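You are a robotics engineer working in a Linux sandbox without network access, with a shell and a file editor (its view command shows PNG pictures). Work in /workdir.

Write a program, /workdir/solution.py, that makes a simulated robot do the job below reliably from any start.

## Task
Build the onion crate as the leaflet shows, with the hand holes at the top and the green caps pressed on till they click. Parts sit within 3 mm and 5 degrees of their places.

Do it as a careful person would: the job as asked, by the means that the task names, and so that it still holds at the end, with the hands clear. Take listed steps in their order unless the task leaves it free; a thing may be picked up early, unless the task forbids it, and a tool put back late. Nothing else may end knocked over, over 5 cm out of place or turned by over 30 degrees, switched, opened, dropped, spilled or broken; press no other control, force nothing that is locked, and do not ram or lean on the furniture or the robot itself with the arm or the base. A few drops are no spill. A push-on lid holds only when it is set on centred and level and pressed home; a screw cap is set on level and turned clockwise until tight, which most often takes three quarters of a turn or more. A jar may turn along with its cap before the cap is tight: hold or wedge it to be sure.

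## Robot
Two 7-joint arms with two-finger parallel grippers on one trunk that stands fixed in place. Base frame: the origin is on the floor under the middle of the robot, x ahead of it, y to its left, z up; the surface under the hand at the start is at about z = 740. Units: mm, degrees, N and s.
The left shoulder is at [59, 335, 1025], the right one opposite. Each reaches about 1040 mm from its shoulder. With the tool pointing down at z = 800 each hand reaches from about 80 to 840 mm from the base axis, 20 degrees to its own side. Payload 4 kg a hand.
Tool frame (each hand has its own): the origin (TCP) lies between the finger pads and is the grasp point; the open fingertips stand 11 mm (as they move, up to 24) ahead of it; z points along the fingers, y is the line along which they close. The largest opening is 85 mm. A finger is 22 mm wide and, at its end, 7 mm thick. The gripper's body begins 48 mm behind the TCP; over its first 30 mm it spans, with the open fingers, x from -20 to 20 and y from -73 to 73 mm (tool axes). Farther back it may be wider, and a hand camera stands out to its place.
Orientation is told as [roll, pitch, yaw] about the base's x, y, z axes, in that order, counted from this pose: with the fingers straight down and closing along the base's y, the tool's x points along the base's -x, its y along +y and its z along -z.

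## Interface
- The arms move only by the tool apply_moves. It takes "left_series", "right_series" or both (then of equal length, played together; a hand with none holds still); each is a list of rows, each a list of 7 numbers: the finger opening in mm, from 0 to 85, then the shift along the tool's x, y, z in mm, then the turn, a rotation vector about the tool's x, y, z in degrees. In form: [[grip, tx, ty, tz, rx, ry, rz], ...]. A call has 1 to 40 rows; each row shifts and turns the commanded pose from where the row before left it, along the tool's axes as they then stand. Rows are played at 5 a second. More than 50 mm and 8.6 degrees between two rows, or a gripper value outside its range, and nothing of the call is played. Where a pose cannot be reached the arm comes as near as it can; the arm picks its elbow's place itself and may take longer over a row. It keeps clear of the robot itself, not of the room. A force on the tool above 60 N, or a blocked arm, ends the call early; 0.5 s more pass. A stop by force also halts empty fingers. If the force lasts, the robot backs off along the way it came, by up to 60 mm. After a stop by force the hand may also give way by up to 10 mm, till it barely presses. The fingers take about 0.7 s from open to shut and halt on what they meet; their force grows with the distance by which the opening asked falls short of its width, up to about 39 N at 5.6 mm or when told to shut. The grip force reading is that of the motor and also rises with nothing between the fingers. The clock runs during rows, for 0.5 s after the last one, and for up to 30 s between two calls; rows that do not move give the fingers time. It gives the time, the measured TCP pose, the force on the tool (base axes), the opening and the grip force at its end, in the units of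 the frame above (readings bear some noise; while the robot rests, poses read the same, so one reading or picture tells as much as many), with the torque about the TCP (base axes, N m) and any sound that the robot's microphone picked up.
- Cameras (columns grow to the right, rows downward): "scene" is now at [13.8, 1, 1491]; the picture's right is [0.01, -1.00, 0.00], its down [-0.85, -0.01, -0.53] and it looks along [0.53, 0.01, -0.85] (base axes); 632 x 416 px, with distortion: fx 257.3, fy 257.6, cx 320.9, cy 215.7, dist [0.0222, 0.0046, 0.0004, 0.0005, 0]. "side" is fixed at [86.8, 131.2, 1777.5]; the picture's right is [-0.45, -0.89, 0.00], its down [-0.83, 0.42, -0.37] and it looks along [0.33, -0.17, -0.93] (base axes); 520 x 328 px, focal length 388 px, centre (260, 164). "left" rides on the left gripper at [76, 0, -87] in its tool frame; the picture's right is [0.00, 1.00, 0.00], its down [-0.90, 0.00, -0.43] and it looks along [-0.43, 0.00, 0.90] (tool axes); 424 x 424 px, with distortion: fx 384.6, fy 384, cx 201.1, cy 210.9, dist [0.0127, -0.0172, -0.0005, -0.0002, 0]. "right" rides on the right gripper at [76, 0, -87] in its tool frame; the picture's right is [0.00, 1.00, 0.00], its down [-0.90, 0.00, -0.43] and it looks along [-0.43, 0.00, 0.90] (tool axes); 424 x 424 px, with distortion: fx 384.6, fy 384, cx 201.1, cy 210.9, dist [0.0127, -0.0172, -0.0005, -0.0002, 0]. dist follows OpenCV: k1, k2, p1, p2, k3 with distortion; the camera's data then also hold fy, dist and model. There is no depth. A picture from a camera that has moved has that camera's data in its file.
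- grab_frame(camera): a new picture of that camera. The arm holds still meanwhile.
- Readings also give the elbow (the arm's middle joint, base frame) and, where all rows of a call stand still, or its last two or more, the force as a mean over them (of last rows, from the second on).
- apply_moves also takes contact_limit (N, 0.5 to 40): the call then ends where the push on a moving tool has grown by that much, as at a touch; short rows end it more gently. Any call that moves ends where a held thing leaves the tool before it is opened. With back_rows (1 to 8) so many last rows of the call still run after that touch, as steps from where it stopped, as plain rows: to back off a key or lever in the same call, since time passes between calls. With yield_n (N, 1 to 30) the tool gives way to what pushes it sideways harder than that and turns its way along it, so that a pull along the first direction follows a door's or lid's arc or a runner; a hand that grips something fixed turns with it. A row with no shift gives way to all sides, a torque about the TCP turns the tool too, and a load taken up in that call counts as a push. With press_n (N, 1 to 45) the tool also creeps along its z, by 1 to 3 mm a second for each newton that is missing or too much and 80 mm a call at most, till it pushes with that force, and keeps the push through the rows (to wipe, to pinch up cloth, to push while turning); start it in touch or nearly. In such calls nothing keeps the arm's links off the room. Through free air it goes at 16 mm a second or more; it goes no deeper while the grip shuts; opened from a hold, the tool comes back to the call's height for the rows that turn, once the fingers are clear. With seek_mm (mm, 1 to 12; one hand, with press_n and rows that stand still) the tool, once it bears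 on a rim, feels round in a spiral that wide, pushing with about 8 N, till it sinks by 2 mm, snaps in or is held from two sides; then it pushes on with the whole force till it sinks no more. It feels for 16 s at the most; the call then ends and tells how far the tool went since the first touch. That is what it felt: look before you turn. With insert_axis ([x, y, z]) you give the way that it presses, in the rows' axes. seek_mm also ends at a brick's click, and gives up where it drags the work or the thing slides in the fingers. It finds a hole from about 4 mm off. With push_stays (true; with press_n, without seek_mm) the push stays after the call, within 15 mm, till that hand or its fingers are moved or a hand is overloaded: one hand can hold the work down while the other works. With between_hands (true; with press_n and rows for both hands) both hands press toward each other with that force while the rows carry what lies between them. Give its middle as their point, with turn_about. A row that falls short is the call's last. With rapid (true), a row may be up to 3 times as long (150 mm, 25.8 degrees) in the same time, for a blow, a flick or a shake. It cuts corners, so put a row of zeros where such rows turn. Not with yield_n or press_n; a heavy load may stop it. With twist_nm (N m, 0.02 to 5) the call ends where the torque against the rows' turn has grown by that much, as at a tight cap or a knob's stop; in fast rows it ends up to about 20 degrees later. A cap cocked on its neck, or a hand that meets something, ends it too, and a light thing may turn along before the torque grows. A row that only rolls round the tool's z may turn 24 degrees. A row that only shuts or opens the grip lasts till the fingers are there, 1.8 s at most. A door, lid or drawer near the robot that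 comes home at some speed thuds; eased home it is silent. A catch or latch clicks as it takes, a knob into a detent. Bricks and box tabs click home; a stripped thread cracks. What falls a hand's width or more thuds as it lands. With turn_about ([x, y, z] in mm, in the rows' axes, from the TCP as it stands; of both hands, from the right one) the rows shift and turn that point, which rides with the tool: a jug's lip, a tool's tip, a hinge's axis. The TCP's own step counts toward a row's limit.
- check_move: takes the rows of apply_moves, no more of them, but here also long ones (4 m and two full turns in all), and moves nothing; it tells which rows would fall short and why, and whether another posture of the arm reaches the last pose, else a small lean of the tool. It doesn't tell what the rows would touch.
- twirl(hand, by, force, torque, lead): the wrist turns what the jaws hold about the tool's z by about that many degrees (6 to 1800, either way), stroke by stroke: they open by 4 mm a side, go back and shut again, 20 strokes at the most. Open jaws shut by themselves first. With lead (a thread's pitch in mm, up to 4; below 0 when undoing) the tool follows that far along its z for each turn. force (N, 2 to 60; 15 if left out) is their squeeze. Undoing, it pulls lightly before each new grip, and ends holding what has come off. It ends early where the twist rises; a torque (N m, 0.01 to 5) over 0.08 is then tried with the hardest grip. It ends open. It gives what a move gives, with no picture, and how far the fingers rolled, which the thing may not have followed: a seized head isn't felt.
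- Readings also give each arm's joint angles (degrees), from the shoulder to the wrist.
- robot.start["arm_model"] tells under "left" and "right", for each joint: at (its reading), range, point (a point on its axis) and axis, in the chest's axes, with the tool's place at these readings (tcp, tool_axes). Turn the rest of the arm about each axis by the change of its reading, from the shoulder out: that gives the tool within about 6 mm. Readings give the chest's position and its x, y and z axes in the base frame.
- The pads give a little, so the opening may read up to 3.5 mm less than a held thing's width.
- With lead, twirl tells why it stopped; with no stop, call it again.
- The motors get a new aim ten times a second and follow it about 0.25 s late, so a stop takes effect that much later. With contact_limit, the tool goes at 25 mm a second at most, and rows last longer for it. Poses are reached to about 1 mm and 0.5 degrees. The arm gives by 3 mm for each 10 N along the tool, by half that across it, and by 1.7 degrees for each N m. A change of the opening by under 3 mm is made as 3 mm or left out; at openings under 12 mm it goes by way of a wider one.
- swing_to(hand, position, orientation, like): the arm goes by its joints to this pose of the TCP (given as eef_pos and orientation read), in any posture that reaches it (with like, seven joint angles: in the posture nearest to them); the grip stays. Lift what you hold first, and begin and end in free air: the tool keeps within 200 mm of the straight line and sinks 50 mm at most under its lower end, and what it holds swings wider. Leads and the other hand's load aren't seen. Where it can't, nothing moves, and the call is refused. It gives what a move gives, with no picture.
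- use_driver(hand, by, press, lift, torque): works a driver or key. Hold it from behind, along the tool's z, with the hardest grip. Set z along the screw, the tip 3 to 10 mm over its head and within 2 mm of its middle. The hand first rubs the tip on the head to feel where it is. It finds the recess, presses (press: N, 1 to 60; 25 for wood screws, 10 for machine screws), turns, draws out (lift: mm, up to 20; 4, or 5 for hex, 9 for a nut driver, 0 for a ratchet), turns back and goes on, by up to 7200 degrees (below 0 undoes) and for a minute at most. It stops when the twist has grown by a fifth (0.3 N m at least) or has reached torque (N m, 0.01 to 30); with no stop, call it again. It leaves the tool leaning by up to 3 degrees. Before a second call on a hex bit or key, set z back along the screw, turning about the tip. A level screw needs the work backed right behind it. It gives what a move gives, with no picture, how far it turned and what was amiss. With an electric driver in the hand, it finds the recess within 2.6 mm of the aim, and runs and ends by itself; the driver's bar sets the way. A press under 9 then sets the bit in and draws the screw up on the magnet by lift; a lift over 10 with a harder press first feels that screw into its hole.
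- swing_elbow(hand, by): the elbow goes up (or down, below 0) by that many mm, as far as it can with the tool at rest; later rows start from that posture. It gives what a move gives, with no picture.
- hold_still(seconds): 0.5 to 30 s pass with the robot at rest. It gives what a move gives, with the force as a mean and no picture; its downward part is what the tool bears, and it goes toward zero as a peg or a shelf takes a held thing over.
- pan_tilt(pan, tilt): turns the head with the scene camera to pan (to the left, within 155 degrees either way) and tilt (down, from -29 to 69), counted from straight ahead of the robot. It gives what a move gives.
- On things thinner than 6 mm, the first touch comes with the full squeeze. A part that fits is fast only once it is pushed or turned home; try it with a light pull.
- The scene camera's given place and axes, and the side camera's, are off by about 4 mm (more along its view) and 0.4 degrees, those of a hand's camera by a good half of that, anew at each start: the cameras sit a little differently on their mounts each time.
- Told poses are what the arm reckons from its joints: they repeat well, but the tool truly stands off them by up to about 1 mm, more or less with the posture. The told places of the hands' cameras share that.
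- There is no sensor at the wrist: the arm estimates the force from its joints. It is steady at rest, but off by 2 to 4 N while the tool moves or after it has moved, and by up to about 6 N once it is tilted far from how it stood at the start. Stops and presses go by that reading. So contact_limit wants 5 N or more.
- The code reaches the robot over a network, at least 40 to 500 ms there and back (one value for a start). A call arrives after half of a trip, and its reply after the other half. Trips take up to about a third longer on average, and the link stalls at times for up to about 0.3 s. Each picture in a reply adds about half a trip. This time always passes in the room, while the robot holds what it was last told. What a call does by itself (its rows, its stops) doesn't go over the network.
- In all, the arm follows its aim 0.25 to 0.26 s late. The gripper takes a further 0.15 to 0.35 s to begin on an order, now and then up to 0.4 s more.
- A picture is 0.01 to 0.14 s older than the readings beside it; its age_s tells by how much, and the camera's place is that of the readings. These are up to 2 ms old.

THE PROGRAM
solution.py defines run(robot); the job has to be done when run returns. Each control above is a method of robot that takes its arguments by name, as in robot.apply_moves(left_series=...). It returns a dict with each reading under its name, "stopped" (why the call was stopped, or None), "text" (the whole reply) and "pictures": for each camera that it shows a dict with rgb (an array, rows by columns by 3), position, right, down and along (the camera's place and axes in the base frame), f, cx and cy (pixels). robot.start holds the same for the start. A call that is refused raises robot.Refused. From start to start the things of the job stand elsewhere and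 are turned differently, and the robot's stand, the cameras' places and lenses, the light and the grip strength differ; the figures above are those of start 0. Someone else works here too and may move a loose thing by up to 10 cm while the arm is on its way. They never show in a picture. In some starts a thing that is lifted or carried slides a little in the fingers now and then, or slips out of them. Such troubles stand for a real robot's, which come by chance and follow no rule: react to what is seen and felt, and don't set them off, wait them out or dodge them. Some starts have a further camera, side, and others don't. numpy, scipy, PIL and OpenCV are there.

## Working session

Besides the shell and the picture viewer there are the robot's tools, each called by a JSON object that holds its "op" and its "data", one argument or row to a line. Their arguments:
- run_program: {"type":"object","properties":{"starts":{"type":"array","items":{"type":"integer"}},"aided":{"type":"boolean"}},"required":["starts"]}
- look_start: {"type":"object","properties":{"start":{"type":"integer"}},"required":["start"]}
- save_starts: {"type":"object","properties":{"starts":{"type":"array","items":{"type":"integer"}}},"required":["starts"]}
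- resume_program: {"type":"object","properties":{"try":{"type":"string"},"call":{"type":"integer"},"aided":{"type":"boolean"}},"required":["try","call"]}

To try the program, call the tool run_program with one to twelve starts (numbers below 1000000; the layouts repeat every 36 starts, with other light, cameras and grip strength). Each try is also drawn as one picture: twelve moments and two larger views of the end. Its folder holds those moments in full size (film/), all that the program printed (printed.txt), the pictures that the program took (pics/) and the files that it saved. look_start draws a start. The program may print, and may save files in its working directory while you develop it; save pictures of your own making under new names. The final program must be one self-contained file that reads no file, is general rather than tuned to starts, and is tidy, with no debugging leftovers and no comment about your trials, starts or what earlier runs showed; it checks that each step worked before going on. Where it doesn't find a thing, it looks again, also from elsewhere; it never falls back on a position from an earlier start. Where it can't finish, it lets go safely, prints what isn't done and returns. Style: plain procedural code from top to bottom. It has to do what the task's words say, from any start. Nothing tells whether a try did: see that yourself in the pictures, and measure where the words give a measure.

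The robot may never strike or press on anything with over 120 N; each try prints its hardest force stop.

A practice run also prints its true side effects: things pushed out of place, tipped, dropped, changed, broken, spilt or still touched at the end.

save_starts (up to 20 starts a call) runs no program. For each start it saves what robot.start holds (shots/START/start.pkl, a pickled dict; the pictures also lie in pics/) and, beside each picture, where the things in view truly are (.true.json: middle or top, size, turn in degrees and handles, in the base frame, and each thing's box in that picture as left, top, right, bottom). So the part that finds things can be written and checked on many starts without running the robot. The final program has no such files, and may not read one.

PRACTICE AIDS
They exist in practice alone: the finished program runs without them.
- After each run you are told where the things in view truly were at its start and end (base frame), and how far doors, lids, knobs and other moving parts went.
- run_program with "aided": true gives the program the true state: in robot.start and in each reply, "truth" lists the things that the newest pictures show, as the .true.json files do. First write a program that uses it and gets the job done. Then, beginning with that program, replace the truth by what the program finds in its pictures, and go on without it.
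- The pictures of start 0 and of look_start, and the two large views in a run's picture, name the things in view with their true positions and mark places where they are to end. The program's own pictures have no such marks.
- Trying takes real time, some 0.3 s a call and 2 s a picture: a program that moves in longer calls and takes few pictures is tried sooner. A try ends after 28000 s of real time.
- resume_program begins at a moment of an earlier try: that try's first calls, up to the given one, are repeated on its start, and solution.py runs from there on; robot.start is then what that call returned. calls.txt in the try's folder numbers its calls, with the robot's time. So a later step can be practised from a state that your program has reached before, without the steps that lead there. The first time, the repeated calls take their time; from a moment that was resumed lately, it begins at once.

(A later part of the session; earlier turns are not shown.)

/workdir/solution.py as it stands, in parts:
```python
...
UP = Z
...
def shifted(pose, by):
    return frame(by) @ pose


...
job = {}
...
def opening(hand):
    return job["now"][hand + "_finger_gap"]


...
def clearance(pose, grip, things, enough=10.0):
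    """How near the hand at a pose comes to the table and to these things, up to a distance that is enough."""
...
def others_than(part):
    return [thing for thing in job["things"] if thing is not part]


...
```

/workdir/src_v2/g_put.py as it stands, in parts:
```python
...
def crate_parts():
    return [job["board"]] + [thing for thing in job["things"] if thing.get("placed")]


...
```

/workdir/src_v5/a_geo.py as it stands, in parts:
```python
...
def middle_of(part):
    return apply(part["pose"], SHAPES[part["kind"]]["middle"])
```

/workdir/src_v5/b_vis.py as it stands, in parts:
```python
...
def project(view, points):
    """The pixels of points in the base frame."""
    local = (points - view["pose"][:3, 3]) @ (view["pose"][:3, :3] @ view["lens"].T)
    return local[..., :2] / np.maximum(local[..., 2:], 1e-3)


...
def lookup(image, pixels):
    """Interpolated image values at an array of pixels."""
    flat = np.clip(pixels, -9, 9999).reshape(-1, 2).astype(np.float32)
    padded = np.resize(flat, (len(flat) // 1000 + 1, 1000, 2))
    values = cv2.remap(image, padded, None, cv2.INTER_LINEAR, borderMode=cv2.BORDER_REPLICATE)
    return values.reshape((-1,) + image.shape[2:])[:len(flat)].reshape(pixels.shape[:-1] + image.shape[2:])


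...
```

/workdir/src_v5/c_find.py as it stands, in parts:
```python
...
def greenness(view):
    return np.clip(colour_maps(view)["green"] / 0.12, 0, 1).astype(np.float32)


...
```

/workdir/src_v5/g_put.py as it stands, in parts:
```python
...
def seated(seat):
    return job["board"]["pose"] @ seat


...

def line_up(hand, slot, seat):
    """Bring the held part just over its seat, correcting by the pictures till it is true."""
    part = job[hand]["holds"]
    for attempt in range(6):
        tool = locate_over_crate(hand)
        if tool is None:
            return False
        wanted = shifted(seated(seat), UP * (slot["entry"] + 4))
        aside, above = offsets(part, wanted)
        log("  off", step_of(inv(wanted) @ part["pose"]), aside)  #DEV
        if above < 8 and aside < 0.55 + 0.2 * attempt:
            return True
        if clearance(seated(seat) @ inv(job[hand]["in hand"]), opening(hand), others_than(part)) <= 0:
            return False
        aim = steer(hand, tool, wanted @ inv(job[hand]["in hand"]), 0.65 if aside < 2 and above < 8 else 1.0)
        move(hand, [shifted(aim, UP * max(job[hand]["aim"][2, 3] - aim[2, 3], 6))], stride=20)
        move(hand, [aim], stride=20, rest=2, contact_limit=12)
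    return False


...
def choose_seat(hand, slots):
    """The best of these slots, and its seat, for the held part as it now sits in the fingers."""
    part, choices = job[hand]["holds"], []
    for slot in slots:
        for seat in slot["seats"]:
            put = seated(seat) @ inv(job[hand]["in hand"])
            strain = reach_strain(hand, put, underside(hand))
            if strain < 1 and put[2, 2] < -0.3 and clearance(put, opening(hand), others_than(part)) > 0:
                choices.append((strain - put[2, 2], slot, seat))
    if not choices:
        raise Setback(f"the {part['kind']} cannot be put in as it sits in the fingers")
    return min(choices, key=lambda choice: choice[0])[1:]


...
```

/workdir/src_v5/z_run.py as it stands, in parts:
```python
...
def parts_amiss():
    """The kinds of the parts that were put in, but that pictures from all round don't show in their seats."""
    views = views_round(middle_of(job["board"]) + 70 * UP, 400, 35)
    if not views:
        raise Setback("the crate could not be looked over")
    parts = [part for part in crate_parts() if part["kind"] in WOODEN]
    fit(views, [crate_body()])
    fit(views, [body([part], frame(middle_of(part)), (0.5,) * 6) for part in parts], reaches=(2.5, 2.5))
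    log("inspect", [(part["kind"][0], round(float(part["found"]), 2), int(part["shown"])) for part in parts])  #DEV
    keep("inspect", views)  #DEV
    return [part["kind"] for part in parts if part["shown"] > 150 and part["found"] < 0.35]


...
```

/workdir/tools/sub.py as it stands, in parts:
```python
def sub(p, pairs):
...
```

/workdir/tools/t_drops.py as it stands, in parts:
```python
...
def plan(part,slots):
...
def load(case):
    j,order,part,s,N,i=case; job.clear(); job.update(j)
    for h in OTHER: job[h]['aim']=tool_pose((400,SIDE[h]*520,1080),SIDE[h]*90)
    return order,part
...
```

```bash
cd /workdir && cat tools/drops.py | head -70; cat tools/plan.py
```

```text
# drops.py seed n : own physics model of dropped parts -> /tmp/drops_<seed>.pkl
__name__='x'
exec(open('/workdir/tools/plan.py').read())
import mujoco, copy
def geoms(t, local=False):
    o=''
    for b in SHAPES[t['kind']]['boxes']:
        c=(b[0::2]+b[1::2])/2; h=(b[1::2]-b[0::2])/2
        P=frame(c) if local else t['pose']@frame(c); q=Rotation.from_matrix(P[:3,:3]).as_quat()[[3,0,1,2]]
        o+='<geom type="box" size="%s" pos="%s" quat="%s"/>'%tuple(' '.join(map(str,v)) for v in (h/1e3,P[:3,3]/1e3,q))
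    return o
def fall(part,things,v,w):
    xml='<mujoco><option timestep="0.001" cone="elliptic"/><default><geom friction="0.55" density="500" solref="0.005 1"/></default><worldbody><geom type="plane" size="2 2 1" pos="0 0 0.74"/>'+''.join(geoms(t) for t in things)+'<body><freejoint/>'+geoms(part,True)+'</body></worldbody></mujoco>'
    m=mujoco.MjModel.from_xml_string(xml); d=mujoco.MjData(m)
    d.qpos[:3]=part['pose'][:3,3]/1e3; d.qpos[3:]=Rotation.from_matrix(part['pose'][:3,:3]).as_quat()[[3,0,1,2]]
    wl=part['pose'][:3,:3].T@w; d.qvel[3:]=wl; d.qvel[:3]=v/1e3+np.cross(w,part['pose'][:3,3]-middle_of(part))/1e3
    mujoco.mj_step(m,d,2500)
    P=np.eye(4); P[:3,3]=d.qpos[:3]*1e3; P[:3,:3]=Rotation.from_quat(d.qpos[[4,5,6,3]]).as_matrix(); return P
rng=np.random.default_rng(int(sys.argv[1])); out=[]
for n in range(int(sys.argv[2])):
    s=rng.integers(36); P=setup(s); b=P[0]['pose']
    job['leaflet']=new_part('leaflet',level(b[0,3]+190,b[1,3],TABLE)@LEAFLET_LEAN); 
    if overreach(b)>25: job['board']['pose']=shifted(b,nearer_place())
    P.append(job['leaflet'])
    for p in P: p['home']=p['pose']
    steps=leaflet_steps(); order=[(k,sl) for k,st in enumerate(steps[:-1]) for sl in st]; N=rng.integers(14)
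    for k,sl in order[:N]: min(loose(sl['kind']),key=lambda p:p['pose'][0,3]*rng.choice([1,1,1,-1])).update(pose=seated(sl['seats'][0]),placed=True)
    slots=[sl for k,sl in order[N:] if k==order[N][0]]; kind=slots[0]['kind']; hand=USUAL_HAND[kind]
    W=ways_to_carry(hand,loose(kind),lambda p,g:[(0,seated(q)) for q in slots[0]['seats']],1)
    if not W: continue
    w=W[0]; part=w['part']; put=w['goal']@w['grasp']
    path=[shifted(w['pick'],UP*z) for z in (8,16,24)]; top=over_the_top(hand,w['pick'],put,w['points'])
    path+=list(np.linspace(path[-1],top[0],4)[1:-1])+top
    i=rng.integers(3,min(13,len(path)-1)) if rng.random()<0.6 else rng.integers(3,len(path)-1)
    t=rng.random(); pose=path[i].copy(); pose[:3,3]+=t*(path[i+1]-path[i])[:3,3]
    part['pose']=pose@inv(w['grasp'])@frame(turn=rng.normal(0,2,3)); v=(path[i+1]-path[i])[:3,3]*5*rng.uniform(0.3,1)+rng.normal(0,20,3)
    part['pose']=fall(part,others_than(part),v,rng.normal(0,0.8,3)+pose[:3,1]*rng.normal(0,1.5))
    if kind in ("slat", "rail") and part["pose"][2, 2] < 0: part['pose']=part["pose"] @ frame(2 * SHAPES[kind]["middle"], (180, 0, 0))
    part['stray']=True
    out.append(copy.deepcopy((dict(job),order[N:],part,s,N,i)))
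pickle.dump(out,open('/tmp/drops_%s.pkl'%sys.argv[1],'wb')); print(len(out))
exec(open('/workdir/tools/off.py').read())
import time
def setup(s):
    P=true_parts(s); job.clear(); job.update(things=P,board=P[0],lost=[]); job['left mat'],job['right mat']=P[1],P[2]
    for h in OTHER: job[h]={'shoulder':np.array([59,335*SIDE[h],1025.]),'holds':None}
    return P
if __name__=='__main__':
  for s in [int(a) for a in sys.argv[1:]] or range(36):
    P=setup(s); o=''; t=time.time()
    for step in leaflet_steps()[:-1]:
        hand=USUAL_HAND[step[0]['kind']]
        for slot in sorted(step,key=lambda slot: norm(seated(slot["seats"][0])[:3, 3] - job[hand]["shoulder"])):
            parts=loose(slot['kind'])
            W=ways_to_carry(hand,parts,lambda p,g:[(0,seated(q)) for q in slot['seats']])
            if W: w=W[0]; o+=' %3.0f/%.1f/%d'%(yaw_and_lean(w['grasp'])[1][1],w['cost'],w['room'][1])
            else: w={'part':parts[0],'goal':seated(slot['seats'][0])}; o+='  XXXXXX'
            w['part'].update(pose=w['goal'],placed=True)
        o+=' |'
    print('%2d'%s,P[0]['pose'][:2,3].astype(int),o,'%.0fs'%(time.time()-t),flush=True)
```

```bash
cd /workdir && cat tools/off.py | head -40; cat > /tmp/t2.py <<'E'
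__name__='x'
exec(open('/workdir/tools/plan.py').read())
for d in sorted(glob.glob('/workdir/runs/02[34]_*')):
    f=glob.glob(d+'/k*_inspect.pkl')
    if not f: continue
    V=load(f[0])
    caps=[p for p in V[0]['parts'] if p['kind']=='cap' and p.get('placed')]
    print(d[-11:],[np.round([float(lookup(greenness(v),project(v,middle_of(c)[None]))[0]) for v in V],1).tolist() for c in caps])
E
python3 /tmp/t2.py
```

```text
# offline helpers
import sys,glob,pickle,json,numpy as np,cv2
np.set_printoptions(precision=2,suppress=True,linewidth=170)
exec(''.join(open(f).read() for f in sorted(glob.glob('/workdir/src/[a-z]_*.py'))))
def truth(s):
    th={}
    for f in glob.glob(f'/workdir/shots/{s}/pics/*.true.json'):
        for t in json.load(open(f))['things']: th[(t['name'],tuple(t['centre']))]=t
    return list(th.values())
def true_parts(s):
    T=truth(s); g=lambda n:[t for t in T if t['name']==n]
    b=g('bottom board')[0]; board=new_part('board',level(*b['centre'][:2],758,b['yaw']))
    sl=sorted(g('slat')+g('top rail'),key=lambda t:t['centre'][0]); d=np.subtract(sl[-1]['centre'],sl[0]['centre'])
    lm=new_part('left mat',level(*sl[0]['centre'][:2],748,np.degrees(np.arctan2(d[1],d[0]))))
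    po=sorted(g('corner post'),key=lambda t:t['centre'][1]); d=np.subtract(po[-1]['centre'],po[0]['centre'])
    rm=new_part('right mat',level(*np.mean([t['centre'] for t in po],0)[:2],748,np.degrees(np.arctan2(d[1],d[0]))-90))
    P=[board,lm,rm]
    for m in (lm,rm): P+=[new_part(k,m['pose']@q) for k,q in LAID_OUT[m['kind']]]
    return P
def overlay(view,parts,sc=2,rot=None):
    im=cv2.resize((view['image'][:,:,::-1]**0.85*255).astype(np.uint8),None,fx=sc,fy=sc,interpolation=cv2.INTER_CUBIC)
    if parts:
        e=visible_edges(view,parts); off,sure=match_edges(view,e,2.5)
        for p,o,s,w in zip(e['pixels'],off,sure,e['weight']):
            if not w: continue
            c=(0,255,0) if s>0.1 and abs(o)<1 else (0,0,255)
            cv2.circle(im,tuple(np.round((p*sc+(sc-1)/2)*16).astype(int)),12,c,-1,cv2.LINE_AA,4)
    if rot is None: rot=view['camera'] in('left','right')
    return np.ascontiguousarray(im[::-1,::-1]) if rot else im
def sheet(ims,cols,f='/workdir/view/a.png'):
    H=max(i.shape[0] for i in ims);W=max(i.shape[1] for i in ims)
    ims=[cv2.copyMakeBorder(i,0,H-i.shape[0],0,W-i.shape[1],0) for i in ims]
    while len(ims)%cols: ims.append(np.zeros_like(ims[0]))
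    cv2.imwrite(f,np.vstack([np.hstack(ims[i:i+cols]) for i in range(0,len(ims),cols)]))
HE0={'right':frame([-1.63,1.02,.49],[-.15,.08,.05]),'left':frame([.12,-2.19,4.88],[-.06,.06,.06])}
def oldview(f,cam,parts,gap=85):
    p=pickle.load(open(f,'rb')); v=make_view(cam,p,HE0.get(cam,np.eye(4)),parts,[])
    if cam in HE0: v['hands']=[(v['told']@inv(CAMERA_ON_TOOL),hand_boxes(gap)[:10])]
    return v
def log(*a): print(*a)Traceback (most recent call last):
  File "/tmp/t2.py", line 6, in <module>
    V=load(f[0])
      ^^^^
NameError: name 'load' is not defined. Did you mean: 'float'?
```

```bash
cd /workdir && cat tools/show.py; cat >> tools/off.py <<'E'

def load(f):
    V=pickle.load(open(f,'rb'))
    for v in V: v['image']=cv2.imdecode(v['png'],1).astype(np.float32)/255
    return V
E
python3 /tmp/t2.py
```

```text
# show.py cols scale files... : overlays of kept views
exec(open('/workdir/tools/off.py').read())
ims=[]
for f in sys.argv[3:]:
    for v in kept(f):
        im=overlay(v,[p for p in v['parts'] if p['kind']!='leaflet'],float(sys.argv[2])); cv2.putText(im,f.split('/')[-1][:-4]+' '+v['camera'],(3,14),0,0.5,(0,255,255),1); ims.append(im)
sheet(ims,int(sys.argv[1]))
024_start75 [[1.0, 1.0, 1.0, 1.0], [1.0, 0.8, 1.0, 1.0], [1.0, 1.0, 1.0, 1.0], [1.0, 1.0, 1.0, 1.0]]
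024_start76 [[1.0, 1.0, 1.0, 1.0], [1.0, 1.0, 1.0, 1.0], [1.0, 1.0, 1.0, 1.0], [1.0, 1.0, 0.9, 1.0]]
024_start77 [[1.0, 1.0, 1.0, 1.0], [1.0, 1.0, 1.0, 1.0], [1.0, 1.0, 1.0, 1.0], [1.0, 1.0, 1.0, 1.0]]
024_start79 [[1.0, 1.0, 1.0, 1.0], [1.0, 1.0, 1.0, 1.0], [1.0, 1.0, 1.0, 1.0], [1.0, 1.0, 1.0, 1.0]]
024_start81 [[1.0, 1.0, 1.0, 1.0], [1.0, 1.0, 1.0, 1.0], [1.0, 1.0, 1.0, 1.0], [1.0, 0.8, 1.0, 1.0]]
024_start82 [[1.0, 1.0, 1.0, 1.0], [1.0, 1.0, 1.0, 1.0], [1.0, 1.0, 1.0, 1.0], [1.0, 1.0, 1.0, 1.0]]
024_start84 [[1.0, 1.0, 1.0, 1.0], [1.0, 0.9, 1.0, 1.0], [1.0, 1.0, 1.0, 1.0], [1.0, 1.0, 1.0, 1.0]]
024_start87 [[1.0, 1.0, 1.0, 1.0], [1.0, 1.0, 1.0, 1.0], [1.0, 1.0, 1.0, 1.0], [1.0, 1.0, 1.0, 1.0]]
024_start89 [[1.0, 1.0, 1.0, 1.0], [1.0, 1.0, 1.0, 1.0], [1.0, 1.0, 1.0, 1.0], [1.0, 0.9, 1.0, 1.0]]
024_start90 [[1.0, 1.0, 1.0, 1.0], [1.0, 1.0, 1.0, 1.0], [1.0, 1.0, 1.0, 1.0], [1.0, 1.0, 1.0, 1.0]]
024_start91 [[1.0, 1.0, 1.0, 1.0], [1.0, 1.0, 1.0, 1.0], [1.0, 1.0, 1.0, 1.0], [1.0, 1.0, 1.0, 1.0]]
024_start95 [[1.0, 1.0, 1.0, 1.0], [1.0, 1.0, 1.0, 1.0], [1.0, 1.0, 1.0, 1.0], [1.0, 1.0, 1.0, 1.0]]
```

```bash
cd /workdir && cat > /tmp/e.py <<'E'
exec(open('tools/sub.py').read())
sub('g_put.py',[
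('''def line_up(hand, slot, seat):''','''def has_room_at(hand, seat):
    """Whether the fingers stay clear of everything till the held part is all but home."""
    put = shifted(seated(seat) @ inv(job[hand]["in hand"]), 1.5 * UP)
    return clearance(put, opening(hand), others_than(job[hand]["holds"])) > 0


def line_up(hand, slot, seat):'''),
('''        if clearance(seated(seat) @ inv(job[hand]["in hand"]), opening(hand), others_than(part)) <= 0:
''','''        if not has_room_at(hand, seat):
'''),
('''clearance(put, opening(hand), others_than(part)) > 0:
                choices''','''has_room_at(hand, seat):
                choices'''),
])
sub('z_run.py',[
('''    return [part["kind"] for part in parts if part["shown"] > 150 and part["found"] < 0.35]
''','''    caps = np.array([middle_of(part) for part in crate_parts() if part["kind"] == "cap"])
    green = np.max([lookup(greenness(view), project(view, caps)) for view in views], axis=0)
    return [part["kind"] for part in parts if part["shown"] > 150 and part["found"] < 0.3] + ["cap"] * int((green < 0.5).sum())
'''),
])
E
python3 /tmp/e.py && tools/build.sh dev && grep -n "has_room_at" solution.py
```

```text
2342 solution.py
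1459:def has_room_at(hand, seat):
1477:        if not has_room_at(hand, seat):
1541:            if strain < 1 and put[2, 2] < -0.3 and has_room_at(hand, seat):
```

{"op": "run_program", "data": {
  "starts": [72,73,74,78,80,83,85,86,88,92,93,94]
}}

```text
start 72: the program ran to its end; ended at 2890 s after 1904 calls; force stops 0; side effects: crate cap2 on the floor; picture: runs/025_start72/film.png
truly, at the start (base frame, mm): bottom board middle [535.0, 30.0, 749.0], turned -90.0 degrees; slat middle [360.0, 320.0, 765.0], turned -90.0 degrees; slat middle [398.0, 320.0, 765.0], turned -90.0 degrees; slat middle [436.0, 320.0, 765.0], turned -90.0 degrees; slat middle [474.0, 320.0, 765.0], turned -90.0 degrees; slat middle [512.0, 320.0, 765.0], turned -90.0 degrees; slat middle [550.0, 320.0, 765.0], turned -90.0 degrees; top rail middle [582.0, 320.0, 761.0], turned -90.0 degrees; top rail middle [630.0, 320.0, 761.0], turned -90.0 degrees; corner post middle [446.0, -158.0, 820.0], turned -91.0 degrees; corner post middle [445.0, -222.0, 820.0], turned -91.0 degrees; corner post middle [443.0, -286.0, 820.0], turned -91.0 degrees; corner post middle [442.0, -350.0, 820.0], turned -91.0 degrees; end board middle [524.0, -256.0, 799.0], turned -91.0 degrees; end board middle [589.0, -257.0, 799.0], turned -91.0 degrees; ball cap middle [380.0, -130.0, 759.0], turned -152.0 degrees
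truly, at the end (base frame, mm): bottom board middle [535.0, 30.0, 749.0], turned -90.0 degrees; slat middle [470.0, 29.0, 843.0], turned 90.0 degrees; slat middle [470.0, 30.0, 809.0], turned -90.0 degrees; slat middle [601.0, 30.0, 809.0], turned 90.0 degrees; slat middle [601.0, 31.0, 775.0], turned 90.0 degrees; slat middle [470.0, 30.0, 775.0], turned 90.0 degrees; slat middle [600.0, 30.0, 843.0], turned 90.0 degrees; top rail middle [469.0, 30.0, 866.0], turned -90.0 degrees; top rail middle [600.0, 29.0, 866.0], turned 90.0 degrees; corner post middle [470.0, 135.0, 812.0], turned -90.0 degrees; corner post middle [600.0, -75.0, 812.0], turned 90.0 degrees; corner post middle [600.0, 135.0, 812.0], turned 180.0 degrees; corner post middle [470.0, -75.0, 812.0], turned 0.0 degrees; end board middle [536.0, 135.0, 809.0], turned -180.0 degrees; end board middle [535.0, -75.0, 809.0], turned 0.0 degrees; ball cap middle [470.0, 135.0, 883.0], turned 143.0 degrees
Setback: the cap slipped from the fingers
Setback: the cap slipped from the fingers
Setback: no cap could be taken as it lay
Setback: no cap could be taken as it lay
Setback: no cap could be taken as it lay
Setback: no cap could be taken as it lay
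Setback: no cap could be taken as it lay
Setback: no cap could be taken as it lay
Setback: no cap could be taken as it lay
Setback: no cap could be taken as it lay
Setback: no cap could be taken as it lay
Setback: no cap could be taken as it lay
Not done: 1 x cap

start 73: the program ran to its end; ended at 1078 s after 701 calls; force stops 0; side effects: none; picture: runs/025_start73/film.png
truly, at the start (base frame, mm): bottom board middle [479.0, 42.0, 749.0], turned -85.0 degrees; slat middle [311.0, 335.0, 765.0], turned -85.0 degrees; slat middle [349.0, 338.0, 765.0], turned -85.0 degrees; slat middle [387.0, 341.0, 765.0], turned -85.0 degrees; slat middle [425.0, 344.0, 765.0], turned -85.0 degrees; slat middle [463.0, 347.0, 765.0], turned -85.0 degrees; slat middle [501.0, 350.0, 765.0], turned -85.0 degrees; top rail middle [533.0, 352.0, 761.0], turned -85.0 degrees; top rail middle [581.0, 356.0, 761.0], turned -85.0 degrees; corner post middle [419.0, -167.0, 820.0], turned -93.0 degrees; corner post middle [416.0, -231.0, 820.0], turned -93.0 degrees; corner post middle [413.0, -295.0, 820.0], turned -93.0 degrees; corner post middle [410.0, -359.0, 820.0], turned -93.0 degrees; end board middle [495.0, -267.0, 799.0], turned -93.0 degrees; end board middle [560.0, -270.0, 799.0], turned -93.0 degrees; ball cap middle [495.0, -137.0, 759.0], turned -29.0 degrees
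truly, at the end (base frame, mm): bottom board middle [480.0, 42.0, 749.0], turned -85.0 degrees; slat middle [415.0, 37.0, 843.0], turned -85.0 degrees; slat middle [545.0, 48.0, 809.0], turned 95.0 degrees; slat middle [415.0, 37.0, 809.0], turned -85.0 degrees; slat middle [545.0, 47.0, 775.0], turned 95.0 degrees; slat middle [415.0, 37.0, 775.0], turned 95.0 degrees; slat middle [545.0, 48.0, 843.0], turned -85.0 degrees; top rail middle [415.0, 37.0, 866.0], turned -85.0 degrees; top rail middle [545.0, 48.0, 866.0], turned -85.0 degrees; corner post middle [554.0, -57.0, 812.0], turned 95.0 degrees; corner post middle [406.0, 141.0, 812.0], turned -85.0 degrees; corner post middle [536.0, 153.0, 812.0], turned -175.0 degrees; corner post middle [424.0, -68.0, 812.0], turned 5.0 degrees; end board middle [471.0, 147.0, 809.0], turned -175.0 degrees; end board middle [490.0, -62.0, 809.0], turned 5.0 degrees; ball cap middle [536.0, 153.0, 883.0], turned -113.0 degrees
Setback: the cap is not where it was
The crate is built.

start 74: the program ran to its end; ended at 1213 s after 706 calls; force stops 0; side effects: none; picture: runs/025_start74/film.png
truly, at the start (base frame, mm): bottom board middle [585.0, -20.0, 749.0], turned -90.0 degrees; slat middle [410.0, 270.0, 765.0], turned -90.0 degrees; slat middle [448.0, 270.0, 765.0], turned -90.0 degrees; slat middle [486.0, 270.0, 765.0], turned -90.0 degrees; slat middle [524.0, 270.0, 765.0], turned -90.0 degrees; slat middle [562.0, 270.0, 765.0], turned -90.0 degrees; slat middle [600.0, 270.0, 765.0], turned -90.0 degrees; top rail middle [632.0, 270.0, 761.0], turned -90.0 degrees; top rail middle [680.0, 270.0, 761.0], turned -90.0 degrees; corner post middle [501.0, -224.0, 820.0], turned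 -86.0 degrees; corner post middle [505.0, -288.0, 820.0], turned -86.0 degrees; corner post middle [509.0, -352.0, 820.0], turned -86.0 degrees; corner post middle [514.0, -416.0, 820.0], turned -86.0 degrees; end board middle [587.0, -314.0, 799.0], turned -86.0 degrees; end board middle [652.0, -310.0, 799.0], turned -86.0 degrees; ball cap middle [552.0, -191.0, 759.0], turned -104.0 degrees
truly, at the end (base frame, mm): bottom board middle [555.0, -16.0, 749.0], turned -94.0 degrees; slat middle [620.0, -20.0, 809.0], turned 85.0 degrees; slat middle [491.0, -10.0, 843.0], turned -94.0 degrees; slat middle [491.0, -10.0, 809.0], turned -94.0 degrees; slat middle [620.0, -20.0, 775.0], turned 86.0 degrees; slat middle [490.0, -10.0, 775.0], turned -94.0 degrees; slat middle [620.0, -20.0, 843.0], turned 85.0 degrees; top rail middle [620.0, -21.0, 866.0], turned 86.0 degrees; top rail middle [491.0, -10.0, 866.0], turned -94.0 degrees; corner post middle [483.0, -115.0, 812.0], turned -5.0 degrees; corner post middle [499.0, 94.0, 812.0], turned -94.0 degrees; corner post middle [628.0, 84.0, 812.0], turned 176.0 degrees; corner post middle [612.0, -125.0, 812.0], turned 86.0 degrees; end board middle [564.0, 89.0, 809.0], turned -4.0 degrees; end board middle [547.0, -120.0, 809.0], turned -4.0 degrees; ball cap middle [612.0, -125.0, 883.0], turned 162.0 degrees
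The crate is built.

start 78: the program ran to its end; ended at 1198 s after 644 calls; force stops 0; side effects: none; picture: runs/025_start78/film.png
truly, at the start (base frame, mm): bottom board middle [631.0, 143.0, 749.0], turned -177.0 degrees; slat middle [460.0, 412.0, 765.0], turned -93.0 degrees; slat middle [498.0, 410.0, 765.0], turned -93.0 degrees; slat middle [536.0, 409.0, 765.0], turned -93.0 degrees; slat middle [574.0, 407.0, 765.0], turned -93.0 degrees; slat middle [612.0, 405.0, 765.0], turned -93.0 degrees; slat middle [650.0, 403.0, 765.0], turned -93.0 degrees; top rail middle [682.0, 402.0, 761.0], turned -93.0 degrees; top rail middle [730.0, 399.0, 761.0], turned -93.0 degrees; corner post middle [562.0, -65.0, 820.0], turned -90.0 degrees; corner post middle [562.0, -129.0, 820.0], turned -90.0 degrees; corner post middle [563.0, -193.0, 820.0], turned -90.0 degrees; corner post middle [563.0, -257.0, 820.0], turned -90.0 degrees; end board middle [642.0, -160.0, 799.0], turned -90.0 degrees; end board middle [707.0, -160.0, 799.0], turned -90.0 degrees; ball cap middle [512.0, -35.0, 759.0], turned 77.0 degrees
truly, at the end (base frame, mm): bottom board middle [563.0, 103.0, 749.0], turned -177.0 degrees; slat middle [560.0, 168.0, 843.0], turned 3.0 degrees; slat middle [560.0, 168.0, 809.0], turned 3.0 degrees; slat middle [567.0, 38.0, 775.0], turned 3.0 degrees; slat middle [567.0, 37.0, 809.0], turned 3.0 degrees; slat middle [560.0, 167.0, 775.0], turned 3.0 degrees; slat middle [567.0, 38.0, 843.0], turned 3.0 degrees; top rail middle [560.0, 168.0, 866.0], turned 3.0 degrees; top rail middle [566.0, 38.0, 866.0], turned -177.0 degrees; corner post middle [461.0, 32.0, 812.0], turned 3.0 degrees; corner post middle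 [665.0, 173.0, 812.0], turned -176.0 degrees; corner post middle [671.0, 43.0, 812.0], turned 93.0 degrees; corner post middle [455.0, 162.0, 812.0], turned -87.0 degrees; end board middle [458.0, 98.0, 809.0], turned 93.0 degrees; end board middle [668.0, 109.0, 809.0], turned -87.0 degrees; ball cap middle [665.0, 173.0, 883.0], turned -4.0 degrees
The crate is built.

start 80: the program ran to its end; ended at 913 s after 609 calls; force stops 0; side effects: none; picture: runs/025_start80/film.png
truly, at the start (base frame, mm): bottom board middle [518.0, 54.0, 749.0], turned -163.0 degrees; slat middle [360.0, 370.0, 765.0], turned -90.0 degrees; slat middle [398.0, 370.0, 765.0], turned -90.0 degrees; slat middle [436.0, 370.0, 765.0], turned -90.0 degrees; slat middle [474.0, 370.0, 765.0], turned -90.0 degrees; slat middle [512.0, 370.0, 765.0], turned -90.0 degrees; slat middle [550.0, 370.0, 765.0], turned -90.0 degrees; top rail middle [582.0, 370.0, 761.0], turned -90.0 degrees; top rail middle [630.0, 370.0, 761.0], turned -90.0 degrees; corner post middle [442.0, -128.0, 820.0], turned -88.0 degrees; corner post middle [444.0, -192.0, 820.0], turned -88.0 degrees; corner post middle [446.0, -256.0, 820.0], turned -88.0 degrees; corner post middle [448.0, -319.0, 820.0], turned -88.0 degrees; end board middle [525.0, -221.0, 799.0], turned -88.0 degrees; end board middle [590.0, -219.0, 799.0], turned -88.0 degrees; ball cap middle [495.0, -134.0, 759.0], turned 21.0 degrees
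truly, at the end (base frame, mm): bottom board middle [518.0, 54.0, 749.0], turned -163.0 degrees; slat middle [500.0, 116.0, 843.0], turned -163.0 degrees; slat middle [538.0, -9.0, 809.0], turned -163.0 degrees; slat middle [538.0, -8.0, 775.0], turned -163.0 degrees; slat middle [500.0, 116.0, 809.0], turned -163.0 degrees; slat middle [499.0, 116.0, 775.0], turned -163.0 degrees; slat middle [538.0, -9.0, 843.0], turned -163.0 degrees; top rail middle [499.0, 115.0, 866.0], turned -163.0 degrees; top rail middle [537.0, -9.0, 866.0], turned -163.0 degrees; corner post middle [437.0, -39.0, 812.0], turned 17.0 degrees; corner post middle [600.0, 147.0, 812.0], turned -163.0 degrees; corner post middle [399.0, 85.0, 812.0], turned -74.0 degrees; corner post middle [638.0, 22.0, 812.0], turned 107.0 degrees; end board middle [418.0, 23.0, 809.0], turned -73.0 degrees; end board middle [619.0, 84.0, 809.0], turned -73.0 degrees; ball cap middle [600.0, 147.0, 883.0], turned -110.0 degrees
The crate is built.

start 83: the program ran to its end; ended at 1115 s after 661 calls; force stops 0; side effects: none; picture: runs/025_start83/film.png
truly, at the start (base frame, mm): bottom board middle [635.0, 130.0, 749.0], turned -90.0 degrees; slat middle [463.0, 418.0, 765.0], turned -89.0 degrees; slat middle [501.0, 419.0, 765.0], turned -89.0 degrees; slat middle [539.0, 420.0, 765.0], turned -89.0 degrees; slat middle [577.0, 420.0, 765.0], turned -89.0 degrees; slat middle [615.0, 421.0, 765.0], turned -89.0 degrees; slat middle [653.0, 422.0, 765.0], turned -89.0 degrees; top rail middle [685.0, 423.0, 761.0], turned -89.0 degrees; top rail middle [733.0, 424.0, 761.0], turned -89.0 degrees; corner post middle [561.0, -57.0, 820.0], turned -89.0 degrees; corner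 post middle [562.0, -121.0, 820.0], turned -89.0 degrees; corner post middle [563.0, -185.0, 820.0], turned -89.0 degrees; corner post middle [564.0, -249.0, 820.0], turned -89.0 degrees; end board middle [643.0, -152.0, 799.0], turned -89.0 degrees; end board middle [708.0, -151.0, 799.0], turned -89.0 degrees; ball cap middle [458.0, -81.0, 759.0], turned -160.0 degrees
truly, at the end (base frame, mm): bottom board middle [526.0, 125.0, 749.0], turned -94.0 degrees; slat middle [461.0, 130.0, 843.0], turned 86.0 degrees; slat middle [591.0, 120.0, 775.0], turned -94.0 degrees; slat middle [461.0, 130.0, 809.0], turned 86.0 degrees; slat middle [591.0, 119.0, 809.0], turned 86.0 degrees; slat middle [461.0, 130.0, 775.0], turned 86.0 degrees; slat middle [591.0, 119.0, 843.0], turned 86.0 degrees; top rail middle [461.0, 130.0, 866.0], turned 86.0 degrees; top rail middle [590.0, 119.0, 866.0], turned 86.0 degrees; corner post middle [453.0, 25.0, 812.0], turned -5.0 degrees; corner post middle [583.0, 15.0, 812.0], turned 86.0 degrees; corner post middle [469.0, 234.0, 812.0], turned -94.0 degrees; corner post middle [598.0, 224.0, 812.0], turned 176.0 degrees; end board middle [519.0, 20.0, 809.0], turned 175.0 degrees; end board middle [534.0, 229.0, 809.0], turned 175.0 degrees; ball cap middle [598.0, 224.0, 883.0], turned -71.0 degrees
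The crate is built.

start 85: the program ran to its end; ended at 1101 s after 666 calls; force stops 0; side effects: none; picture: runs/025_start85/film.png
truly, at the start (base frame, mm): bottom board middle [648.0, 81.0, 749.0], turned -75.0 degrees; slat middle [464.0, 411.0, 765.0], turned -94.0 degrees; slat middle [501.0, 408.0, 765.0], turned -94.0 degrees; slat middle [539.0, 405.0, 765.0], turned -94.0 degrees; slat middle [577.0, 403.0, 765.0], turned -94.0 degrees; slat middle [615.0, 400.0, 765.0], turned -94.0 degrees; slat middle [653.0, 397.0, 765.0], turned -94.0 degrees; top rail middle [685.0, 394.0, 761.0], turned -94.0 degrees; top rail middle [733.0, 390.0, 761.0], turned -94.0 degrees; corner post middle [549.0, -124.0, 820.0], turned -88.0 degrees; corner post middle [551.0, -188.0, 820.0], turned -88.0 degrees; corner post middle [553.0, -252.0, 820.0], turned -88.0 degrees; corner post middle [555.0, -316.0, 820.0], turned -88.0 degrees; end board middle [632.0, -218.0, 799.0], turned -88.0 degrees; end board middle [697.0, -216.0, 799.0], turned -88.0 degrees; ball cap middle [466.0, -57.0, 751.0], turned 61.0 degrees
truly, at the end (base frame, mm): bottom board middle [565.0, 69.0, 749.0], turned -78.0 degrees; slat middle [629.0, 82.0, 775.0], turned 102.0 degrees; slat middle [502.0, 56.0, 809.0], turned -78.0 degrees; slat middle [502.0, 57.0, 843.0], turned -78.0 degrees; slat middle [629.0, 82.0, 809.0], turned 102.0 degrees; slat middle [502.0, 56.0, 775.0], turned -78.0 degrees; slat middle [629.0, 82.0, 843.0], turned 102.0 degrees; top rail middle [502.0, 56.0, 866.0], turned -78.0 degrees; top rail middle [629.0, 82.0, 866.0], turned 102.0 degrees; corner post middle [480.0, 159.0, 812.0], turned -76.0 degrees; corner post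 middle [523.0, -47.0, 812.0], turned 11.0 degrees; corner post middle [608.0, 185.0, 812.0], turned -168.0 degrees; corner post middle [650.0, -21.0, 812.0], turned 101.0 degrees; end board middle [587.0, -34.0, 809.0], turned 11.0 degrees; end board middle [544.0, 172.0, 809.0], turned -169.0 degrees; ball cap middle [608.0, 185.0, 883.0], turned 103.0 degrees
The crate is built.

start 86: the program ran to its end; ended at 1242 s after 759 calls; force stops 0; side effects: none; picture: runs/025_start86/film.png
truly, at the start (base frame, mm): bottom board middle [529.0, -11.0, 749.0], turned 2.0 degrees; slat middle [360.0, 320.0, 765.0], turned -90.0 degrees; slat middle [398.0, 320.0, 765.0], turned -90.0 degrees; slat middle [436.0, 320.0, 765.0], turned -90.0 degrees; slat middle [474.0, 320.0, 765.0], turned -90.0 degrees; slat middle [512.0, 320.0, 765.0], turned -90.0 degrees; slat middle [550.0, 320.0, 765.0], turned -90.0 degrees; top rail middle [582.0, 320.0, 761.0], turned -90.0 degrees; top rail middle [630.0, 320.0, 761.0], turned -90.0 degrees; corner post middle [460.0, -164.0, 820.0], turned -90.0 degrees; corner post middle [460.0, -228.0, 820.0], turned -90.0 degrees; corner post middle [460.0, -292.0, 820.0], turned -90.0 degrees; corner post middle [460.0, -356.0, 820.0], turned -90.0 degrees; end board middle [540.0, -260.0, 799.0], turned -90.0 degrees; end board middle [605.0, -260.0, 799.0], turned -90.0 degrees; ball cap middle [508.0, -160.0, 759.0], turned 142.0 degrees
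truly, at the end (base frame, mm): bottom board middle [529.0, -11.0, 749.0], turned 2.0 degrees; slat middle [527.0, 54.0, 843.0], turned -177.0 degrees; slat middle [533.0, -76.0, 809.0], turned -177.0 degrees; slat middle [527.0, 54.0, 809.0], turned 3.0 degrees; slat middle [533.0, -76.0, 775.0], turned -177.0 degrees; slat middle [527.0, 54.0, 775.0], turned -177.0 degrees; slat middle [533.0, -76.0, 843.0], turned -178.0 degrees; top rail middle [532.0, -75.0, 866.0], turned -177.0 degrees; top rail middle [526.0, 55.0, 866.0], turned 3.0 degrees; corner post middle [637.0, -71.0, 812.0], turned 92.0 degrees; corner post middle [631.0, 59.0, 812.0], turned -177.0 degrees; corner post middle [427.0, -80.0, 812.0], turned 2.0 degrees; corner post middle [422.0, 50.0, 812.0], turned -87.0 degrees; end board middle [424.0, -15.0, 809.0], turned 93.0 degrees; end board middle [634.0, -6.0, 809.0], turned -87.0 degrees; ball cap middle [631.0, 59.0, 883.0], turned 14.0 degrees
Setback: the cap slipped from the fingers
The crate is built.

start 88: the program ran to its end; ended at 1388 s after 718 calls; force stops 0; side effects: none; picture: runs/025_start88/film.png
truly, at the start (base frame, mm): bottom board middle [622.0, -77.0, 749.0], turned -93.0 degrees; slat middle [410.0, 220.0, 765.0], turned -90.0 degrees; slat middle [448.0, 220.0, 765.0], turned -90.0 degrees; slat middle [486.0, 220.0, 765.0], turned -90.0 degrees; slat middle [524.0, 220.0, 765.0], turned -90.0 degrees; slat middle [562.0, 220.0, 765.0], turned -90.0 degrees; slat middle [600.0, 220.0, 765.0], turned -90.0 degrees; top rail middle [632.0, 220.0, 761.0], turned -90.0 degrees; top rail middle [680.0, 220.0, 761.0], turned -90.0 degrees; corner post middle [510.0, -264.0, 820.0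], turned -90.0 degrees; corner post middle [510.0, -328.0, 820.0], turned -90.0 degrees; corner post middle [510.0, -392.0, 820.0], turned -90.0 degrees; corner post middle [510.0, -456.0, 820.0], turned -90.0 degrees; end board middle [590.0, -360.0, 799.0], turned -90.0 degrees; end board middle [655.0, -360.0, 799.0], turned -90.0 degrees; ball cap middle [460.0, -266.0, 759.0], turned 146.0 degrees
truly, at the end (base frame, mm): bottom board middle [510.0, -72.0, 749.0], turned -97.0 degrees; slat middle [447.0, -63.0, 843.0], turned 83.0 degrees; slat middle [575.0, -80.0, 809.0], turned 83.0 degrees; slat middle [447.0, -63.0, 809.0], turned -97.0 degrees; slat middle [447.0, -63.0, 775.0], turned -97.0 degrees; slat middle [575.0, -80.0, 775.0], turned -97.0 degrees; slat middle [575.0, -80.0, 843.0], turned 82.0 degrees; top rail middle [575.0, -81.0, 866.0], turned 82.0 degrees; top rail middle [446.0, -63.0, 866.0], turned -97.0 degrees; corner post middle [561.0, -185.0, 812.0], turned 83.0 degrees; corner post middle [433.0, -168.0, 812.0], turned -8.0 degrees; corner post middle [460.0, 41.0, 812.0], turned -97.0 degrees; corner post middle [589.0, 24.0, 812.0], turned 172.0 degrees; end board middle [497.0, -176.0, 809.0], turned -7.0 degrees; end board middle [525.0, 32.0, 809.0], turned 173.0 degrees; ball cap middle [589.0, 24.0, 883.0], turned -132.0 degrees
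Setback: the slat slipped from the fingers
The crate is built.

start 92: the program ran to its end; ended at 1269 s after 743 calls; force stops 0; side effects: none; picture: runs/025_start92/film.png
truly, at the start (base frame, mm): bottom board middle [591.0, -7.0, 749.0], turned -89.0 degrees; slat middle [413.0, 277.0, 765.0], turned -81.0 degrees; slat middle [450.0, 282.0, 765.0], turned -81.0 degrees; slat middle [488.0, 288.0, 765.0], turned -81.0 degrees; slat middle [526.0, 293.0, 765.0], turned -81.0 degrees; slat middle [563.0, 299.0, 765.0], turned -81.0 degrees; slat middle [601.0, 305.0, 765.0], turned -81.0 degrees; top rail middle [632.0, 309.0, 761.0], turned -81.0 degrees; top rail middle [680.0, 317.0, 761.0], turned -81.0 degrees; corner post middle [522.0, -221.0, 820.0], turned -95.0 degrees; corner post middle [516.0, -284.0, 820.0], turned -95.0 degrees; corner post middle [510.0, -348.0, 820.0], turned -95.0 degrees; corner post middle [505.0, -412.0, 820.0], turned -95.0 degrees; end board middle [593.0, -323.0, 799.0], turned -95.0 degrees; end board middle [658.0, -329.0, 799.0], turned -95.0 degrees; ball cap middle [474.0, -267.0, 759.0], turned 173.0 degrees
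truly, at the end (base frame, mm): bottom board middle [561.0, -2.0, 749.0], turned -94.0 degrees; slat middle [496.0, 3.0, 843.0], turned 86.0 degrees; slat middle [626.0, -6.0, 809.0], turned 86.0 degrees; slat middle [496.0, 3.0, 809.0], turned -94.0 degrees; slat middle [626.0, -6.0, 775.0], turned 86.0 degrees; slat middle [496.0, 2.0, 775.0], turned 86.0 degrees; slat middle [626.0, -6.0, 843.0], turned -94.0 degrees; top rail middle [625.0, -6.0, 866.0], turned -94.0 degrees; top rail middle [496.0, 2.0, 866.0], turned 86.0 degrees; corner post middle [503.0, 107.0, 812.0], turned -94.0 degrees; corner post middle [619.0, -111.0, 812.0], turned 86.0 degrees; corner post middle [633.0, 98.0, 812.0], turned 176.0 degrees; corner post middle [489.0, -103.0, 812.0], turned -4.0 degrees; end board middle [568.0, 103.0, 809.0], turned -3.0 degrees; end board middle [553.0, -107.0, 809.0], turned -3.0 degrees; ball cap middle [633.0, 98.0, 883.0], turned 30.0 degrees
Setback: the rail slipped from the fingers
The crate is built.

start 93: the program ran to its end; ended at 1211 s after 784 calls; force stops 0; side effects: none; picture: runs/025_start93/film.png
truly, at the start (base frame, mm): bottom board middle [488.0, 107.0, 749.0], turned 170.0 degrees; slat middle [310.0, 370.0, 765.0], turned -90.0 degrees; slat middle [348.0, 370.0, 765.0], turned -90.0 degrees; slat middle [386.0, 370.0, 765.0], turned -90.0 degrees; slat middle [424.0, 370.0, 765.0], turned -90.0 degrees; slat middle [462.0, 370.0, 765.0], turned -90.0 degrees; slat middle [500.0, 370.0, 765.0], turned -90.0 degrees; top rail middle [532.0, 370.0, 761.0], turned -90.0 degrees; top rail middle [580.0, 370.0, 761.0], turned -90.0 degrees; corner post middle [399.0, -113.0, 820.0], turned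 -90.0 degrees; corner post middle [399.0, -177.0, 820.0], turned -90.0 degrees; corner post middle [399.0, -241.0, 820.0], turned -90.0 degrees; corner post middle [399.0, -305.0, 820.0], turned -90.0 degrees; end board middle [479.0, -209.0, 799.0], turned -90.0 degrees; end board middle [544.0, -209.0, 799.0], turned -90.0 degrees; ball cap middle [447.0, -146.0, 759.0], turned 179.0 degrees
truly, at the end (base frame, mm): bottom board middle [488.0, 106.0, 749.0], turned 170.0 degrees; slat middle [477.0, 42.0, 843.0], turned -10.0 degrees; slat middle [477.0, 42.0, 809.0], turned -10.0 degrees; slat middle [499.0, 171.0, 809.0], turned -10.0 degrees; slat middle [477.0, 42.0, 775.0], turned 170.0 degrees; slat middle [499.0, 171.0, 775.0], turned -10.0 degrees; slat middle [498.0, 171.0, 843.0], turned -10.0 degrees; top rail middle [498.0, 170.0, 866.0], turned -10.0 degrees; top rail middle [477.0, 42.0, 866.0], turned -10.0 degrees; corner post middle [580.0, 25.0, 812.0], turned 80.0 degrees; corner post middle [602.0, 153.0, 812.0], turned 171.0 degrees; corner post middle [395.0, 189.0, 812.0], turned -100.0 degrees; corner post middle [373.0, 60.0, 812.0], turned -9.0 degrees; end board middle [592.0, 89.0, 809.0], turned 80.0 degrees; end board middle [384.0, 124.0, 809.0], turned 80.0 degrees; ball cap middle [602.0, 153.0, 883.0], turned -140.0 degrees
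Setback: it found no way there; nothing moved
The crate is built.

start 94: the program ran to its end; ended at 1259 s after 698 calls; force stops 0; side effects: none; picture: runs/025_start94/film.png
truly, at the start (base frame, mm): bottom board middle [589.0, -4.0, 749.0], turned -85.0 degrees; slat middle [411.0, 287.0, 765.0], turned -85.0 degrees; slat middle [449.0, 290.0, 765.0], turned -85.0 degrees; slat middle [487.0, 293.0, 765.0], turned -85.0 degrees; slat middle [525.0, 296.0, 765.0], turned -85.0 degrees; slat middle [563.0, 299.0, 765.0], turned -85.0 degrees; slat middle [601.0, 302.0, 765.0], turned -85.0 degrees; top rail middle [633.0, 305.0, 761.0], turned -85.0 degrees; top rail middle [680.0, 309.0, 761.0], turned -85.0 degrees; corner post middle [510.0, -214.0, 820.0], turned -90.0 degrees; corner post middle [510.0, -278.0, 820.0], turned -90.0 degrees; corner post middle [510.0, -342.0, 820.0], turned -90.0 degrees; corner post middle [510.0, -406.0, 820.0], turned -90.0 degrees; end board middle [590.0, -310.0, 799.0], turned -90.0 degrees; end board middle [655.0, -310.0, 799.0], turned -90.0 degrees; ball cap middle [401.0, -237.0, 759.0], turned -123.0 degrees
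truly, at the end (base frame, mm): bottom board middle [568.0, 12.0, 749.0], turned -89.0 degrees; slat middle [633.0, 13.0, 809.0], turned 90.0 degrees; slat middle [503.0, 12.0, 843.0], turned -90.0 degrees; slat middle [503.0, 12.0, 809.0], turned -90.0 degrees; slat middle [633.0, 13.0, 775.0], turned -89.0 degrees; slat middle [503.0, 11.0, 775.0], turned 91.0 degrees; slat middle [633.0, 13.0, 843.0], turned -90.0 degrees; top rail middle [503.0, 12.0, 866.0], turned -89.0 degrees; top rail middle [633.0, 12.0, 866.0], turned -89.0 degrees; corner post middle [502.0, 116.0, 812.0], turned -89.0 degrees; corner post middle [632.0, 117.0, 812.0], turned -179.0 degrees; corner post middle [634.0, -93.0, 812.0], turned 90.0 degrees; corner post middle [504.0, -94.0, 812.0], turned 0.0 degrees; end board middle [569.0, -93.0, 809.0], turned 1.0 degrees; end board middle [568.0, 117.0, 809.0], turned 1.0 degrees; ball cap middle [634.0, -93.0, 883.0], turned 156.0 degrees
Setback: the cap is not where it was
The crate is built.
```

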